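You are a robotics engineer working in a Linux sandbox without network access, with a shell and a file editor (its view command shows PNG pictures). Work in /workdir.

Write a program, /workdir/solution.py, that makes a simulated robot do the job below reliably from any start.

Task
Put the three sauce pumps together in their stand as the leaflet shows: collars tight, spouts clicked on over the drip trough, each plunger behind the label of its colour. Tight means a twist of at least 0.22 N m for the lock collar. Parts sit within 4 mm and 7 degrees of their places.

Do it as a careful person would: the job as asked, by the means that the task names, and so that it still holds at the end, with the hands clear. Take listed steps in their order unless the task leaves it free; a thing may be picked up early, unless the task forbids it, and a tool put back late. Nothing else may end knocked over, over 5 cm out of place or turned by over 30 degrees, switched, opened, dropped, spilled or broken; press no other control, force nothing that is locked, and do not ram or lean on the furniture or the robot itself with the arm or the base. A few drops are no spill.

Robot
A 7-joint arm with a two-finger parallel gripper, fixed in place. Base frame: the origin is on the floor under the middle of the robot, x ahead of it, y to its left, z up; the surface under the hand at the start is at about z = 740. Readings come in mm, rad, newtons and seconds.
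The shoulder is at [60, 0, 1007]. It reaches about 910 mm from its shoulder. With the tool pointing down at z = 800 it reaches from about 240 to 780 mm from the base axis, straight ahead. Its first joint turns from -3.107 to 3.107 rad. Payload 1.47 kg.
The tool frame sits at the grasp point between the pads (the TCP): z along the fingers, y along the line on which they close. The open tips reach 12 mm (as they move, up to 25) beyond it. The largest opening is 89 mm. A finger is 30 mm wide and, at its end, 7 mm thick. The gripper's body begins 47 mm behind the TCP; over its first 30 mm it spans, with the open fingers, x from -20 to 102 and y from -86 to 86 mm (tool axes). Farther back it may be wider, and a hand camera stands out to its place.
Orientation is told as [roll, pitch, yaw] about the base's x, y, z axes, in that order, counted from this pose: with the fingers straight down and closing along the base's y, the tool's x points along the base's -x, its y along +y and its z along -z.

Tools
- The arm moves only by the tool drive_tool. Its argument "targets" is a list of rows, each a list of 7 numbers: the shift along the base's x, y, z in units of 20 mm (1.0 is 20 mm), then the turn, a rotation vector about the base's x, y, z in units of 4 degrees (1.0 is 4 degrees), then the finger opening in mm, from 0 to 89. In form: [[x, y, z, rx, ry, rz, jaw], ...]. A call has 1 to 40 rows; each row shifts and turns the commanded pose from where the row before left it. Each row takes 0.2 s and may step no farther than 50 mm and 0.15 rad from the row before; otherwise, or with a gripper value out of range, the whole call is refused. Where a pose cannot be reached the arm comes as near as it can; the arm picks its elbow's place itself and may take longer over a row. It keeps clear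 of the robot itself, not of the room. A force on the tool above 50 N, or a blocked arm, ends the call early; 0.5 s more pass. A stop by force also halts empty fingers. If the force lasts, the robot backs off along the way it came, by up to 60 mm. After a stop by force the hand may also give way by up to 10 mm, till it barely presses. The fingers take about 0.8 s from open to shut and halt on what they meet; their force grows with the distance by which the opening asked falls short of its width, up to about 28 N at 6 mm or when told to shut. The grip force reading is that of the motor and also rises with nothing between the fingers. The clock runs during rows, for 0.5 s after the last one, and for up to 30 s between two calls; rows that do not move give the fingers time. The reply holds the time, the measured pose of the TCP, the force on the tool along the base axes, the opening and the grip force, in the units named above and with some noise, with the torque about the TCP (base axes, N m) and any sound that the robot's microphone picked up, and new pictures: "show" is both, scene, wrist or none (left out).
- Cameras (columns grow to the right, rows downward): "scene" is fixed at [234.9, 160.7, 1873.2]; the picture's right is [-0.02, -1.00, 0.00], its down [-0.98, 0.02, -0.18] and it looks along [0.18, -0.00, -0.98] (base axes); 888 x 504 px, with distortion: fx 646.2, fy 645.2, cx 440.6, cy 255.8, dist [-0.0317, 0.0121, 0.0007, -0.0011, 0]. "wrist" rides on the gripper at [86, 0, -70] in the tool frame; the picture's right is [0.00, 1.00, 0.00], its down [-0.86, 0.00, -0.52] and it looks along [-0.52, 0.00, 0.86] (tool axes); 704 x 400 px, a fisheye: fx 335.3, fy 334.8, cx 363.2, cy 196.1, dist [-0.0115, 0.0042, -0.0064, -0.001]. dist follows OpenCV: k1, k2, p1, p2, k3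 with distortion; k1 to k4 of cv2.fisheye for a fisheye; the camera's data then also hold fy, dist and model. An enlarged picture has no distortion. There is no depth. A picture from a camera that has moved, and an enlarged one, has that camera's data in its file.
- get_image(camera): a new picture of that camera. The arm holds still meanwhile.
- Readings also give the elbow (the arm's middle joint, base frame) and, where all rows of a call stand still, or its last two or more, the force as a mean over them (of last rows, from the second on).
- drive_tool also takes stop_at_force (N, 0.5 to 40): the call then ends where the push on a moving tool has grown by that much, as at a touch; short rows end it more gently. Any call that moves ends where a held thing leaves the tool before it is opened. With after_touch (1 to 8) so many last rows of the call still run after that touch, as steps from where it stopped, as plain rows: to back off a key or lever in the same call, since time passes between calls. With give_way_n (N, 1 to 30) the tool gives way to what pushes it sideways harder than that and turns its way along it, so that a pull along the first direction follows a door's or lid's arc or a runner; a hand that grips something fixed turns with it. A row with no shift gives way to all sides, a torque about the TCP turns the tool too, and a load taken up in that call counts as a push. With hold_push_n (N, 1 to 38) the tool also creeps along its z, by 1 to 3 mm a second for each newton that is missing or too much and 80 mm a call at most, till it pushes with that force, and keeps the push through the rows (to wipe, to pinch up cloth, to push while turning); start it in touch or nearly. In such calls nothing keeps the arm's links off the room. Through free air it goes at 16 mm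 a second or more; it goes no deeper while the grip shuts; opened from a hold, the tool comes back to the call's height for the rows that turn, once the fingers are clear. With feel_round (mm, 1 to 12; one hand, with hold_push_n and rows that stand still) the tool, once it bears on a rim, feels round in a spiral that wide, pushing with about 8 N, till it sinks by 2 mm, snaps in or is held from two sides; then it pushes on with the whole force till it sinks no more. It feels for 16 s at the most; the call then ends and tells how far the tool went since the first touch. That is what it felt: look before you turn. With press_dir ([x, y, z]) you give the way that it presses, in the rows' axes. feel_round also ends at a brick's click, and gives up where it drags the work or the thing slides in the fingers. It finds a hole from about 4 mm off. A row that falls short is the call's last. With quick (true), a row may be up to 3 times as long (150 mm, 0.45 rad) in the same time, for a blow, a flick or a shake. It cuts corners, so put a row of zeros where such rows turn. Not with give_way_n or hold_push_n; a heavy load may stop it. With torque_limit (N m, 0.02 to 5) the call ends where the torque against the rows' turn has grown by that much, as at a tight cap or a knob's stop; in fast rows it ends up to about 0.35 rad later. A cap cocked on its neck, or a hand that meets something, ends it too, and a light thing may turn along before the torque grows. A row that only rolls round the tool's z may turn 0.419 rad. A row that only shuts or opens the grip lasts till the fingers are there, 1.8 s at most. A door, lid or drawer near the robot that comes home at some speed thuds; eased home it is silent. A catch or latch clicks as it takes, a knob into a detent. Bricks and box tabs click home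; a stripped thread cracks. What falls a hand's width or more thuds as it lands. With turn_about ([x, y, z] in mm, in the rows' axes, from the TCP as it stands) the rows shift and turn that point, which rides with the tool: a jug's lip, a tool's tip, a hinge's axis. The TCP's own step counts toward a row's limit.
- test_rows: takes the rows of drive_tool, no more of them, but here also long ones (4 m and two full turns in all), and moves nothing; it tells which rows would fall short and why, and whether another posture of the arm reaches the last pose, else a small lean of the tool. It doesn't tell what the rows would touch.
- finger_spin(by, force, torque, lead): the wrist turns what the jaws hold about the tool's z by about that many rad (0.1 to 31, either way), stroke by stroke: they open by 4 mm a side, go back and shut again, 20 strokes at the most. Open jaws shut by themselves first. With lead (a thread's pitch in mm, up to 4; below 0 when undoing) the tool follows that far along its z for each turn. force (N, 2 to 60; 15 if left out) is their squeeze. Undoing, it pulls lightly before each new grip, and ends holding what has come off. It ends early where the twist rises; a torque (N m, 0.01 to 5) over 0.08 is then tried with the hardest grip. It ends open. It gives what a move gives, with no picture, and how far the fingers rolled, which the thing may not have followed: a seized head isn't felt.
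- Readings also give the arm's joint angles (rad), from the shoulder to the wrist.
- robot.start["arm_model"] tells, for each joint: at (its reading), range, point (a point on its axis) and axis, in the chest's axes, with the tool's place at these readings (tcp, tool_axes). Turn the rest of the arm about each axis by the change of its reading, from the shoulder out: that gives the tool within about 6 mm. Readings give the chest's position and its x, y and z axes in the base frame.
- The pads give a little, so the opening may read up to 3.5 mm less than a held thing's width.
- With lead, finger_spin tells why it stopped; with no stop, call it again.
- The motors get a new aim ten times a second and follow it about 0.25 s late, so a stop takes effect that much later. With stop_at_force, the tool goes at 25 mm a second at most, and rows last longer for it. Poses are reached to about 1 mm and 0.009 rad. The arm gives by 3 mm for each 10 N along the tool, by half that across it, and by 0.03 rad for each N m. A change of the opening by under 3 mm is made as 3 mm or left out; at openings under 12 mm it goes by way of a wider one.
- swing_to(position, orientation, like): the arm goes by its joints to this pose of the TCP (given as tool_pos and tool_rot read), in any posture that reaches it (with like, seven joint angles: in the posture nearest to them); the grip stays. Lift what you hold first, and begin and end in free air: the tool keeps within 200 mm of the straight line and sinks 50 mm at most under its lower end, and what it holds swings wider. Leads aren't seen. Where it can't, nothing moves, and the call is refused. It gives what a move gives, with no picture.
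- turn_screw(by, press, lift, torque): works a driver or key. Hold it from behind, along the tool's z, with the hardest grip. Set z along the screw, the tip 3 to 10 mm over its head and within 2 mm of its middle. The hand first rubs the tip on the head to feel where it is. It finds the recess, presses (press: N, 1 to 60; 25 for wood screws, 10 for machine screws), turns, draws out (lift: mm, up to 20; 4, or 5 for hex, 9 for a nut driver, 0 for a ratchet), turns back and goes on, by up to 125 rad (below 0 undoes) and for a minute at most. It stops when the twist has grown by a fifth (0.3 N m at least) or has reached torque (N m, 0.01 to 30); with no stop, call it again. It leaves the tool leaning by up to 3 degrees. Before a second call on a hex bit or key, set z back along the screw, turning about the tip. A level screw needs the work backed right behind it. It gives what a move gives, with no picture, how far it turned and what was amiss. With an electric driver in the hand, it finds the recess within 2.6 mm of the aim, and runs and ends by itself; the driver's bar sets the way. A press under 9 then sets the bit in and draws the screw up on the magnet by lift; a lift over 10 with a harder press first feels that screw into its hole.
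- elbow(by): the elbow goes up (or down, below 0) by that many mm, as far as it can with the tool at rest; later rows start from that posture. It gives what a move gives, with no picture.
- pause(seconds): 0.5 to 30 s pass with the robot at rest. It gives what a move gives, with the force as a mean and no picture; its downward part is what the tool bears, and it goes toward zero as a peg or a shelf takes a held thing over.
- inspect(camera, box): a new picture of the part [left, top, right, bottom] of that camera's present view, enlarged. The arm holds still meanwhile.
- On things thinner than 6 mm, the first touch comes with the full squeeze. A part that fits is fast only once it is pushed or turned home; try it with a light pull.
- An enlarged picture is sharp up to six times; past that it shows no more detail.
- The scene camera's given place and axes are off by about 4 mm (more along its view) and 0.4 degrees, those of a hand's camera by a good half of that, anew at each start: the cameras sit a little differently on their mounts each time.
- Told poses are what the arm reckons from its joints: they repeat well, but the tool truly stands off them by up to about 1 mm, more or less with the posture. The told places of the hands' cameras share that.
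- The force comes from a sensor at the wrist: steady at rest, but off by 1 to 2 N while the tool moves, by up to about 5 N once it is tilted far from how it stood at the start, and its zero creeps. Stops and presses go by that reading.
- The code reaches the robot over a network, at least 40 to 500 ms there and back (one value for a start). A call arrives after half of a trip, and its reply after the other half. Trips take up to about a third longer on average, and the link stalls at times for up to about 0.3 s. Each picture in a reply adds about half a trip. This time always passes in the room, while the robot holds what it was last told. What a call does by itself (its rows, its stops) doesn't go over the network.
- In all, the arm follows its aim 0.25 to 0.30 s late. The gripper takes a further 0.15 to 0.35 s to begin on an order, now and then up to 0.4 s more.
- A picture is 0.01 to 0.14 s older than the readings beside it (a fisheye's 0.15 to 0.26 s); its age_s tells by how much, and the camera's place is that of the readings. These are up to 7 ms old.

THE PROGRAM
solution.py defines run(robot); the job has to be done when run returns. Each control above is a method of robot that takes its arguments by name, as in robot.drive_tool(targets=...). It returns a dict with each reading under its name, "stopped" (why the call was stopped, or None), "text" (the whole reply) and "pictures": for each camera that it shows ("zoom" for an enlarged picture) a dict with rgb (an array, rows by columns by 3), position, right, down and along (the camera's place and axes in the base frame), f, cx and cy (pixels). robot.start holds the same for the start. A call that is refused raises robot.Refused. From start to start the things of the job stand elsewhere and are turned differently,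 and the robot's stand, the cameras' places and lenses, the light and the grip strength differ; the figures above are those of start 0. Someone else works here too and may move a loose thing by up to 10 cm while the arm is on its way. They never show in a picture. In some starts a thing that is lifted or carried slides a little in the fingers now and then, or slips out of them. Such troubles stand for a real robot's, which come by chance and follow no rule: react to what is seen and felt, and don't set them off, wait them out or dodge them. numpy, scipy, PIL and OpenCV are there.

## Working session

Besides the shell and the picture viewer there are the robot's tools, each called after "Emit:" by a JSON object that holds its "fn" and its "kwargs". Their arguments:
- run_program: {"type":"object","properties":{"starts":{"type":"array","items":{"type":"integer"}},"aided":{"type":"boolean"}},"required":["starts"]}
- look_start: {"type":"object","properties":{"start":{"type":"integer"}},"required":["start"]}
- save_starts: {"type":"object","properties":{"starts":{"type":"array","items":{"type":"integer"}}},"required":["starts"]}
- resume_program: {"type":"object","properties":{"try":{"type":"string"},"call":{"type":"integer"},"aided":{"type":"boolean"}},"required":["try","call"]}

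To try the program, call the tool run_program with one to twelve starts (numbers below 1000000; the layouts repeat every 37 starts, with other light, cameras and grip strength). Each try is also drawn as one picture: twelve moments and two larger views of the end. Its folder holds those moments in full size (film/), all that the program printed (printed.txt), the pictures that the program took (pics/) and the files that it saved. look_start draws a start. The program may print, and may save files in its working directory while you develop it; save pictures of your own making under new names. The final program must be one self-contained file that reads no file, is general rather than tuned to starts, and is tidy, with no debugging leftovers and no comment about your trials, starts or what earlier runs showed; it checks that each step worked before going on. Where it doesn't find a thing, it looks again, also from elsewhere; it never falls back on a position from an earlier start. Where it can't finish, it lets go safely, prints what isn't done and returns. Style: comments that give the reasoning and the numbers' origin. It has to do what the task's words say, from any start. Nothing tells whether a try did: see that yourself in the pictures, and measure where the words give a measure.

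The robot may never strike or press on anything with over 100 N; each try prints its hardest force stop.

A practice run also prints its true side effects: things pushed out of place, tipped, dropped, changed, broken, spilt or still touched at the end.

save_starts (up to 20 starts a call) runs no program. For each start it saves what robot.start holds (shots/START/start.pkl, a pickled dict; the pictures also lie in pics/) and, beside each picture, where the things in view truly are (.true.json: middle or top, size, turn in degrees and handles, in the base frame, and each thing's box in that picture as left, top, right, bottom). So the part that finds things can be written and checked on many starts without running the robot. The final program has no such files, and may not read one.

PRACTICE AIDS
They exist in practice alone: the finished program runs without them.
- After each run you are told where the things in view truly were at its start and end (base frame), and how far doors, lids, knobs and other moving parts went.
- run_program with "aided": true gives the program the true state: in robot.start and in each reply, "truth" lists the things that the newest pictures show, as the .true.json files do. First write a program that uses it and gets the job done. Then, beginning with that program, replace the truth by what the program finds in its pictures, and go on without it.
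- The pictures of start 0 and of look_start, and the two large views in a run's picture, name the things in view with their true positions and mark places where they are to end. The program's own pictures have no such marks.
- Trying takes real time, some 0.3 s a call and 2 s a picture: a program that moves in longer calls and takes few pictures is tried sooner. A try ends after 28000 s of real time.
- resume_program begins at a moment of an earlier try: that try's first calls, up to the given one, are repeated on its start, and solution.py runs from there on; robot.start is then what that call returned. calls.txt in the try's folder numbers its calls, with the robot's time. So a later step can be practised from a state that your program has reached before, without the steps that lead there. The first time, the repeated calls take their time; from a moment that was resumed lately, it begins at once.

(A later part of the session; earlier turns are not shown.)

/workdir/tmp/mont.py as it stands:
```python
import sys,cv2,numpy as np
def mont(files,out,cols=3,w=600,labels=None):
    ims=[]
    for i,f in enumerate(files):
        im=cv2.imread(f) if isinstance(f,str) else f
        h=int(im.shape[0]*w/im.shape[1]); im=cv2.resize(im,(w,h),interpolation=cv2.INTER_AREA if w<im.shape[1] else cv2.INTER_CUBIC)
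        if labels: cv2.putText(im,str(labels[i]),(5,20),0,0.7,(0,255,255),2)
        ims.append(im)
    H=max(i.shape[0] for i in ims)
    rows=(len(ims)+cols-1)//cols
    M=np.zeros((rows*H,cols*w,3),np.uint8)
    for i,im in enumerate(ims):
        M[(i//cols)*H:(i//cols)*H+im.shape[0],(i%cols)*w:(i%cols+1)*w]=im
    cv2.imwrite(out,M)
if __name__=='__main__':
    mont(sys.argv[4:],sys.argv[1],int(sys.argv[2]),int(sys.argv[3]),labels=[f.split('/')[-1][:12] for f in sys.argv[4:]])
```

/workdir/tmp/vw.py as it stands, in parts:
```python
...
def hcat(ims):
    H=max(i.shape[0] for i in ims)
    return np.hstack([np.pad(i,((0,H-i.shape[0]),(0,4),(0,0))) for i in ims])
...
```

Emit:
{"fn": "run_program", "kwargs": {"starts": [1,3,4,16,19,22], "aided": true}}

```text
start 1: the program ran to its end; ended at 42 s after 18 calls; force stops 0; side effects: none; picture: runs/012_start1/film.png
truly, at the start (base frame, mm): sauce stand middle [369.0, 343.0, 759.0], turned -46.0 degrees; sauce jar middle [186.0, 703.0, 802.0], turned 123.0 degrees; sauce jar middle [190.0, 582.0, 803.0], turned -43.0 degrees; sauce jar middle [268.0, 556.0, 803.0], turned 133.0 degrees; pump lid middle [88.0, 472.0, 761.0], turned -43.0 degrees; pump lid middle [-6.0, 517.0, 761.0], turned 161.0 degrees; pump barrel middle [720.0, 216.0, 804.0], turned 93.0 degrees; red plunger middle [552.0, 223.0, 794.0], turned -45.0 degrees; pump barrel middle [718.0, 17.0, 804.0], turned -22.0 degrees; yellow plunger middle [611.0, 189.0, 794.0], turned -58.0 degrees; pump lid middle [152.0, 412.0, 761.0], turned -43.0 degrees; pump barrel middle [767.0, 175.0, 804.0], turned -75.0 degrees; brown plunger middle [640.0, 135.0, 794.0], turned -45.0 degrees; drip trough middle [645.0, 34.0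, 758.0], turned 45.0 degrees; lock collar middle [424.0, 95.0, 756.0], turned -45.0 degrees; pump spout middle [489.0, 160.0, 776.0], turned -45.0 degrees
truly, at the end (base frame, mm): sauce stand middle [369.0, 343.0, 759.0], turned -46.0 degrees; sauce jar middle [186.0, 703.0, 802.0], turned 123.0 degrees; sauce jar middle [190.0, 582.0, 803.0], turned -43.0 degrees; sauce jar middle [268.0, 556.0, 803.0], turned 133.0 degrees; pump lid middle [88.0, 472.0, 761.0], turned -43.0 degrees; pump lid middle [-6.0, 517.0, 761.0], turned 161.0 degrees; pump barrel middle [720.0, 216.0, 804.0], turned 93.0 degrees; red plunger middle [552.0, 223.0, 794.0], turned -45.0 degrees; pump barrel middle [718.0, 17.0, 804.0], turned -22.0 degrees; yellow plunger middle [611.0, 189.0, 794.0], turned -58.0 degrees; pump lid middle [152.0, 412.0, 761.0], turned -43.0 degrees; pump barrel middle [767.0, 175.0, 804.0], turned -75.0 degrees; brown plunger middle [640.0, 135.0, 794.0], turned -45.0 degrees; drip trough middle [645.0, 34.0, 758.0], turned 45.0 degrees; lock collar middle [424.0, 95.0, 756.0], turned -45.0 degrees; pump spout middle [489.0, 160.0, 776.0], turned -45.0 degrees
[ 0.602 -0.049  0.23   1.998  0.005  1.19   1.742]

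start 3: the program ran to its end; ended at 38 s after 18 calls; force stops 0; side effects: none; picture: runs/012_start3/film.png
truly, at the start (base frame, mm): sauce stand middle [337.0, 366.0, 759.0], turned -44.0 degrees; sauce jar middle [109.0, 705.0, 803.0], turned -47.0 degrees; sauce jar middle [170.0, 641.0, 803.0], turned -47.0 degrees; sauce jar middle [230.0, 577.0, 803.0], turned -47.0 degrees; pump lid middle [61.0, 538.0, 761.0], turned -47.0 degrees; pump lid middle [0.0, 602.0, 761.0], turned -47.0 degrees; pump barrel middle [583.0, 290.0, 812.0], turned -118.0 degrees; red plunger middle [430.0, 240.0, 752.0], turned 134.0 degrees; pump barrel middle [734.0, 233.0, 804.0], turned -130.0 degrees; yellow plunger middle [561.0, 214.0, 794.0], turned -45.0 degrees; pump lid middle [113.0, 427.0, 761.0], turned 144.0 degrees; pump barrel middle [643.0, 209.0, 812.0], turned -45.0 degrees; brown plunger middle [605.0, 171.0, 794.0], turned -45.0 degrees; drip trough middle [610.0, 69.0, 758.0], turned 45.0 degrees; lock collar middle [389.0, 130.0, 756.0], turned -45.0 degrees; pump spout middle [454.0, 195.0, 776.0], turned -45.0 degrees
truly, at the end (base frame, mm): sauce stand middle [337.0, 366.0, 759.0], turned -44.0 degrees; sauce jar middle [109.0, 705.0, 803.0], turned -47.0 degrees; sauce jar middle [170.0, 641.0, 803.0], turned -47.0 degrees; sauce jar middle [230.0, 577.0, 803.0], turned -47.0 degrees; pump lid middle [61.0, 538.0, 761.0], turned -47.0 degrees; pump lid middle [0.0, 602.0, 761.0], turned -47.0 degrees; pump barrel middle [583.0, 290.0, 812.0], turned -118.0 degrees; red plunger middle [430.0, 240.0, 752.0], turned 134.0 degrees; pump barrel middle [734.0, 233.0, 804.0], turned -130.0 degrees; yellow plunger middle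 [561.0, 214.0, 794.0], turned -45.0 degrees; pump lid middle [113.0, 427.0, 761.0], turned 144.0 degrees; pump barrel middle [643.0, 209.0, 812.0], turned -45.0 degrees; brown plunger middle [605.0, 171.0, 794.0], turned -45.0 degrees; drip trough middle [610.0, 69.0, 758.0], turned 45.0 degrees; lock collar middle [389.0, 130.0, 756.0], turned -45.0 degrees; pump spout middle [454.0, 195.0, 776.0], turned -45.0 degrees
[ 0.798 -0.056  0.122  2.005  0.009  1.189  1.742]

start 4: the program ran to its end; ended at 35 s after 18 calls; force stops 0; side effects: none; picture: runs/012_start4/film.png
truly, at the start (base frame, mm): sauce stand middle [452.0, 402.0, 759.0], turned -134.0 degrees; sauce jar middle [192.0, 744.0, 803.0], turned 104.0 degrees; sauce jar middle [262.0, 665.0, 803.0], turned -45.0 degrees; sauce jar middle [375.0, 605.0, 803.0], turned 117.0 degrees; pump lid middle [155.0, 559.0, 761.0], turned -45.0 degrees; pump lid middle [93.0, 621.0, 761.0], turned -45.0 degrees; pump barrel middle [661.0, 332.0, 812.0], turned -45.0 degrees; red plunger middle [623.0, 294.0, 794.0], turned -45.0 degrees; pump barrel middle [829.0, 135.0, 804.0], turned -58.0 degrees; yellow plunger middle [667.0, 250.0, 794.0], turned -45.0 degrees; pump lid middle [218.0, 496.0, 761.0], turned -45.0 degrees; pump barrel middle [778.0, 272.0, 804.0], turned -44.0 degrees; brown plunger middle [711.0, 206.0, 794.0], turned -45.0 degrees; drip trough middle [716.0, 105.0, 758.0], turned 45.0 degrees; lock collar middle [495.0, 166.0, 756.0], turned -45.0 degrees; pump spout middle [560.0, 231.0, 776.0], turned -45.0 degrees
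truly, at the end (base frame, mm): sauce stand middle [452.0, 402.0, 759.0], turned -134.0 degrees; sauce jar middle [192.0, 744.0, 803.0], turned 104.0 degrees; sauce jar middle [262.0, 665.0, 803.0], turned -45.0 degrees; sauce jar middle [375.0, 605.0, 803.0], turned 117.0 degrees; pump lid middle [155.0, 559.0, 761.0], turned -45.0 degrees; pump lid middle [93.0, 621.0, 761.0], turned -45.0 degrees; pump barrel middle [661.0, 332.0, 812.0], turned -45.0 degrees; red plunger middle [623.0, 294.0, 794.0], turned -45.0 degrees; pump barrel middle [829.0, 135.0, 804.0], turned -58.0 degrees; yellow plunger middle [667.0, 250.0, 794.0], turned -45.0 degrees; pump lid middle [218.0, 496.0, 761.0], turned -45.0 degrees; pump barrel middle [778.0, 272.0, 804.0], turned -44.0 degrees; brown plunger middle [711.0, 206.0, 794.0], turned -45.0 degrees; drip trough middle [716.0, 105.0, 758.0], turned 45.0 degrees; lock collar middle [495.0, 166.0, 756.0], turned -45.0 degrees; pump spout middle [560.0, 231.0, 776.0], turned -45.0 degrees
[ 1.162  0.314 -0.433  1.576  0.134  1.276  1.656]

start 16: the program ran to its end; ended at 37 s after 18 calls; force stops 0; side effects: none; picture: runs/012_start16/film.png
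truly, at the start (base frame, mm): sauce stand middle [370.0, 395.0, 759.0], turned -41.0 degrees; sauce jar middle [206.0, 801.0, 800.0], turned -37.0 degrees; sauce jar middle [191.0, 665.0, 803.0], turned -45.0 degrees; sauce jar middle [266.0, 603.0, 803.0], turned -27.0 degrees; pump lid middle [85.0, 559.0, 761.0], turned -45.0 degrees; pump lid middle [22.0, 621.0, 761.0], turned -45.0 degrees; pump barrel middle [590.0, 332.0, 812.0], turned -45.0 degrees; red plunger middle [552.0, 294.0, 794.0], turned -45.0 degrees; pump barrel middle [781.0, 255.0, 804.0], turned 165.0 degrees; yellow plunger middle [596.0, 250.0, 794.0], turned -45.0 degrees; pump lid middle [147.0, 496.0, 761.0], turned -45.0 degrees; pump barrel middle [777.0, 331.0, 754.0], turned -41.0 degrees; brown plunger middle [640.0, 206.0, 794.0], turned -45.0 degrees; drip trough middle [645.0, 105.0, 758.0], turned 45.0 degrees; lock collar middle [424.0, 166.0, 756.0], turned -45.0 degrees; pump spout middle [489.0, 231.0, 776.0], turned -45.0 degrees
truly, at the end (base frame, mm): sauce stand middle [370.0, 395.0, 759.0], turned -41.0 degrees; sauce jar middle [206.0, 801.0, 800.0], turned -37.0 degrees; sauce jar middle [191.0, 665.0, 803.0], turned -45.0 degrees; sauce jar middle [266.0, 603.0, 803.0], turned -27.0 degrees; pump lid middle [85.0, 559.0, 761.0], turned -45.0 degrees; pump lid middle [22.0, 621.0, 761.0], turned -45.0 degrees; pump barrel middle [590.0, 332.0, 812.0], turned -45.0 degrees; red plunger middle [552.0, 294.0, 794.0], turned -45.0 degrees; pump barrel middle [781.0, 255.0, 804.0], turned 165.0 degrees; yellow plunger middle [596.0, 250.0, 794.0], turned -45.0 degrees; pump lid middle [147.0, 496.0, 761.0], turned -45.0 degrees; pump barrel middle [777.0, 331.0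, 754.0], turned -41.0 degrees; brown plunger middle [640.0, 206.0, 794.0], turned -45.0 degrees; drip trough middle [645.0, 105.0, 758.0], turned 45.0 degrees; lock collar middle [424.0, 166.0, 756.0], turned -45.0 degrees; pump spout middle [489.0, 231.0, 776.0], turned -45.0 degrees
[ 0.841  0.087  0.066  1.841 -0.005  1.213  1.751]

start 19: the program ran to its end; ended at 34 s after 18 calls; force stops 0; side effects: none; picture: runs/012_start19/film.png
truly, at the start (base frame, mm): sauce stand middle [341.0, 356.0, 759.0], turned -46.0 degrees; sauce jar middle [96.0, 693.0, 803.0], turned 130.0 degrees; sauce jar middle [152.0, 613.0, 803.0], turned -44.0 degrees; sauce jar middle [215.0, 552.0, 803.0], turned -44.0 degrees; pump lid middle [47.0, 506.0, 761.0], turned -44.0 degrees; pump lid middle [-16.0, 567.0, 761.0], turned -44.0 degrees; pump barrel middle [677.0, 310.0, 754.0], turned -30.0 degrees; red plunger middle [517.0, 258.0, 794.0], turned -45.0 degrees; pump barrel middle [599.0, 253.0, 812.0], turned -45.0 degrees; yellow plunger middle [561.0, 214.0, 794.0], turned -45.0 degrees; pump lid middle [111.0, 444.0, 761.0], turned -44.0 degrees; pump barrel middle [803.0, 307.0, 754.0], turned -46.0 degrees; brown plunger middle [605.0, 171.0, 794.0], turned -45.0 degrees; drip trough middle [610.0, 69.0, 758.0], turned 45.0 degrees; lock collar middle [389.0, 130.0, 756.0], turned -45.0 degrees; pump spout middle [454.0, 195.0, 776.0], turned -45.0 degrees
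truly, at the end (base frame, mm): sauce stand middle [341.0, 356.0, 759.0], turned -46.0 degrees; sauce jar middle [96.0, 693.0, 803.0], turned 130.0 degrees; sauce jar middle [152.0, 613.0, 803.0], turned -44.0 degrees; sauce jar middle [215.0, 552.0, 803.0], turned -44.0 degrees; pump lid middle [47.0, 506.0, 761.0], turned -44.0 degrees; pump lid middle [-16.0, 567.0, 761.0], turned -44.0 degrees; pump barrel middle [677.0, 310.0, 754.0], turned -30.0 degrees; red plunger middle [517.0, 258.0, 794.0], turned -45.0 degrees; pump barrel middle [599.0, 253.0, 812.0], turned -45.0 degrees; yellow plunger middle [561.0, 214.0, 794.0], turned -45.0 degrees; pump lid middle [111.0, 444.0, 761.0], turned -44.0 degrees; pump barrel middle [803.0, 307.0, 754.0], turned -46.0 degrees; brown plunger middle [605.0, 171.0, 794.0], turned -45.0 degrees; drip trough middle [610.0, 69.0, 758.0], turned 45.0 degrees; lock collar middle [389.0, 130.0, 756.0], turned -45.0 degrees; pump spout middle [454.0, 195.0, 776.0], turned -45.0 degrees
[ 0.614 -0.082  0.279  2.033  0.019  1.18   1.726]

start 22: the program ran to its end; ended at 37 s after 18 calls; force stops 0; side effects: none; picture: runs/012_start22/film.png
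truly, at the start (base frame, mm): sauce stand middle [333.0, 359.0, 759.0], turned -53.0 degrees; sauce jar middle [135.0, 751.0, 801.0], turned 85.0 degrees; sauce jar middle [145.0, 609.0, 803.0], turned -44.0 degrees; sauce jar middle [208.0, 548.0, 803.0], turned -44.0 degrees; pump lid middle [41.0, 501.0, 761.0], turned -44.0 degrees; pump lid middle [-23.0, 562.0, 761.0], turned -44.0 degrees; pump barrel middle [707.0, 253.0, 804.0], turned 36.0 degrees; red plunger middle [517.0, 258.0, 794.0], turned -45.0 degrees; pump barrel middle [599.0, 253.0, 812.0], turned -45.0 degrees; yellow plunger middle [561.0, 214.0, 794.0], turned -45.0 degrees; pump lid middle [104.0, 440.0, 761.0], turned -44.0 degrees; pump barrel middle [744.0, 167.0, 804.0], turned -125.0 degrees; brown plunger middle [605.0, 171.0, 794.0], turned -45.0 degrees; drip trough middle [610.0, 69.0, 758.0], turned 45.0 degrees; lock collar middle [389.0, 130.0, 756.0], turned -45.0 degrees; pump spout middle [454.0, 195.0, 776.0], turned -45.0 degrees
truly, at the end (base frame, mm): sauce stand middle [333.0, 359.0, 759.0], turned -53.0 degrees; sauce jar middle [135.0, 751.0, 801.0], turned 85.0 degrees; sauce jar middle [145.0, 609.0, 803.0], turned -44.0 degrees; sauce jar middle [208.0, 548.0, 803.0], turned -44.0 degrees; pump lid middle [41.0, 501.0, 761.0], turned -44.0 degrees; pump lid middle [-23.0, 562.0, 761.0], turned -44.0 degrees; pump barrel middle [707.0, 253.0, 804.0], turned 36.0 degrees; red plunger middle [517.0, 258.0, 794.0], turned -45.0 degrees; pump barrel middle [599.0, 253.0, 812.0], turned -45.0 degrees; yellow plunger middle [561.0, 214.0, 794.0], turned -45.0 degrees; pump lid middle [104.0, 440.0, 761.0], turned -44.0 degrees; pump barrel middle [744.0, 167.0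, 804.0], turned -125.0 degrees; brown plunger middle [605.0, 171.0, 794.0], turned -45.0 degrees; drip trough middle [610.0, 69.0, 758.0], turned 45.0 degrees; lock collar middle [389.0, 130.0, 756.0], turned -45.0 degrees; pump spout middle [454.0, 195.0, 776.0], turned -45.0 degrees
[ 0.71  -0.086  0.204  2.039  0.019  1.185  1.735]
```

```bash
cd /workdir; ls runs
```

```text
002_start1
004_start24
005_start0
006_start0
007_start0
008_start0
009_start9
010_start9
011_start46
012_start1
012_start16
012_start19
012_start22
012_start3
012_start4
```

```bash
cd /workdir && python3 tmp/mont.py tmp/m1.png 5 380 $(ls runs/012_start19/pics/*zoom.png | head -9) $(ls runs/012_start3/pics/*zoom.png | sed -n 3p)
```

```text
(no output)
```

View /workdir/tmp/m1.png

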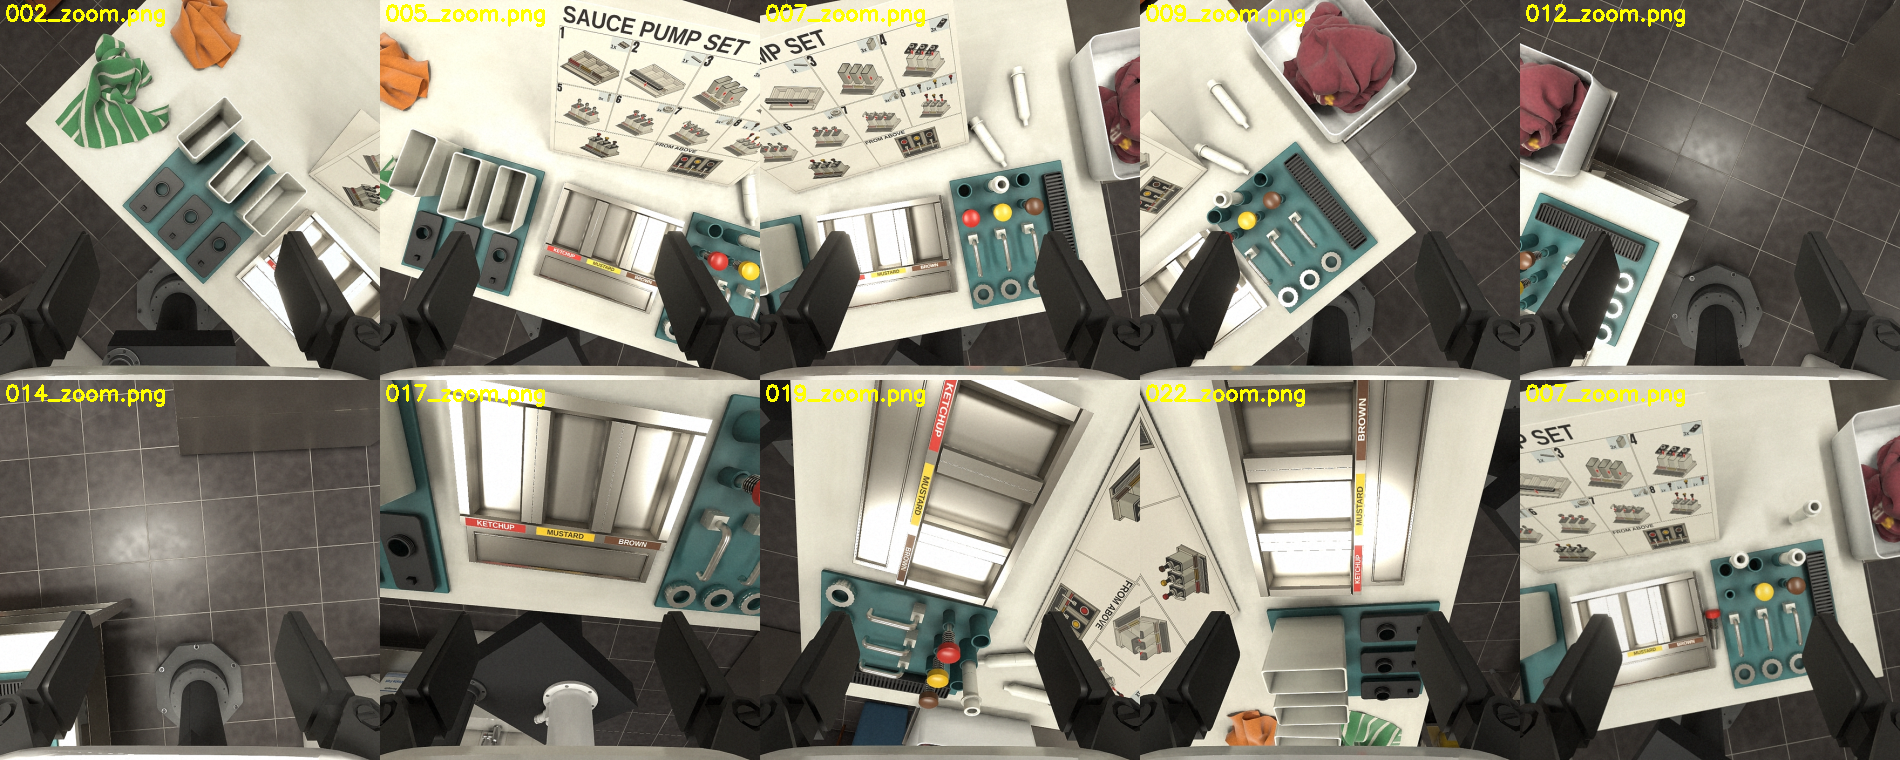

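```bash
cd /workdir && cat > tmp/a.py <<'EOF'
from lib import *
def crop(f,x0,y0,x1,y1,k,g=1):
    im=cv2.imread(f)[y0:y1,x0:x1]; im=(255*(im/255.)**g).astype(np.uint8)
    return cv2.resize(im,None,fx=k,fy=k,interpolation=cv2.INTER_CUBIC)
R='runs/011_start46/pics/'
a=[crop(R+'058_zoom.png',290,240,430,500,2.6),crop(R+'139_zoom.png',280,240,440,500,2.6,.8),crop(R+'114_zoom.png',270,330,430,590,2.6,.7),
crop('runs/012_start19/pics/007_zoom.png',370,110,520,330,3.07,1.5),crop('runs/012_start3/pics/007_zoom.png',320,400,400,530,5.2)]
cv2.imwrite('tmp/m1.png',hcat(a))
EOF
cd /workdir && PYTHONPATH=tmp python3 tmp/a.py; cat runs/012_start19/pics/007_zoom.json
```

```text
{"position": [538.4, 325.0, 1301.5], "right": [0.5628, -0.8266, 0.0044], "down": [-0.8266, -0.5628, 0.0024], "along": [0.0005, -0.005, -1.0], "f": 451.0, "cx": 352.4, "cy": 352.1, "age_s": 0.165}Traceback (most recent call last):
  File "/workdir/tmp/a.py", line 1, in <module>
    from lib import *
  File "/workdir/tmp/lib.py", line 3, in <module>
    import numpy as np, cv2
ModuleNotFoundError: No module named 'cv2'
```

View /workdir/tmp/m1.png

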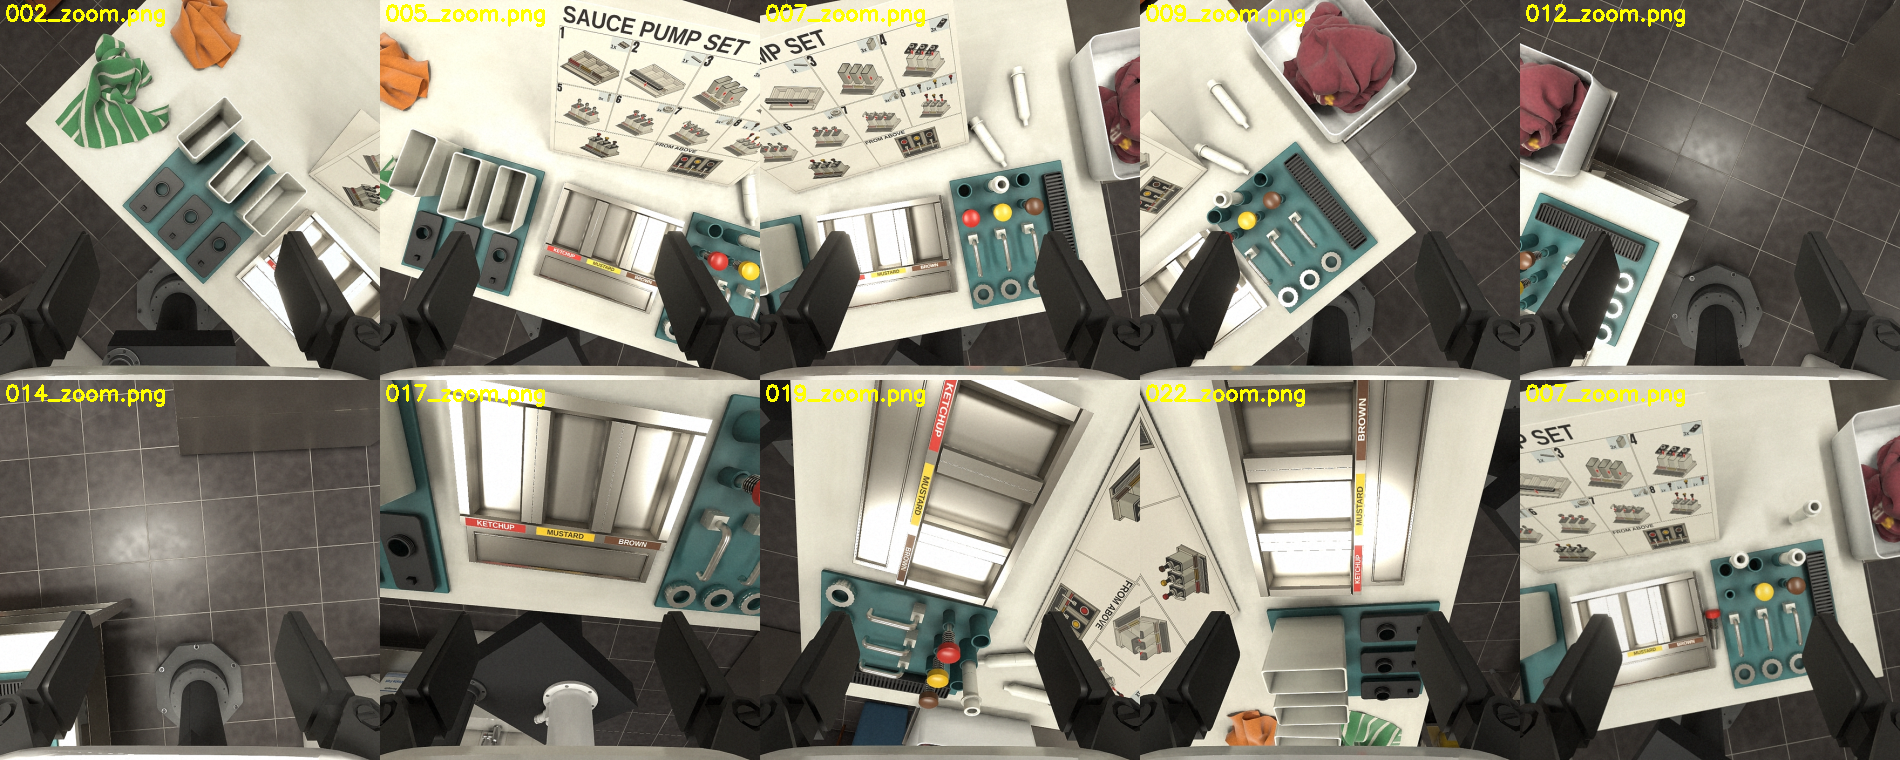

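```bash
cd /workdir && python3 tmp/a.py
```

```text
(no output)
```

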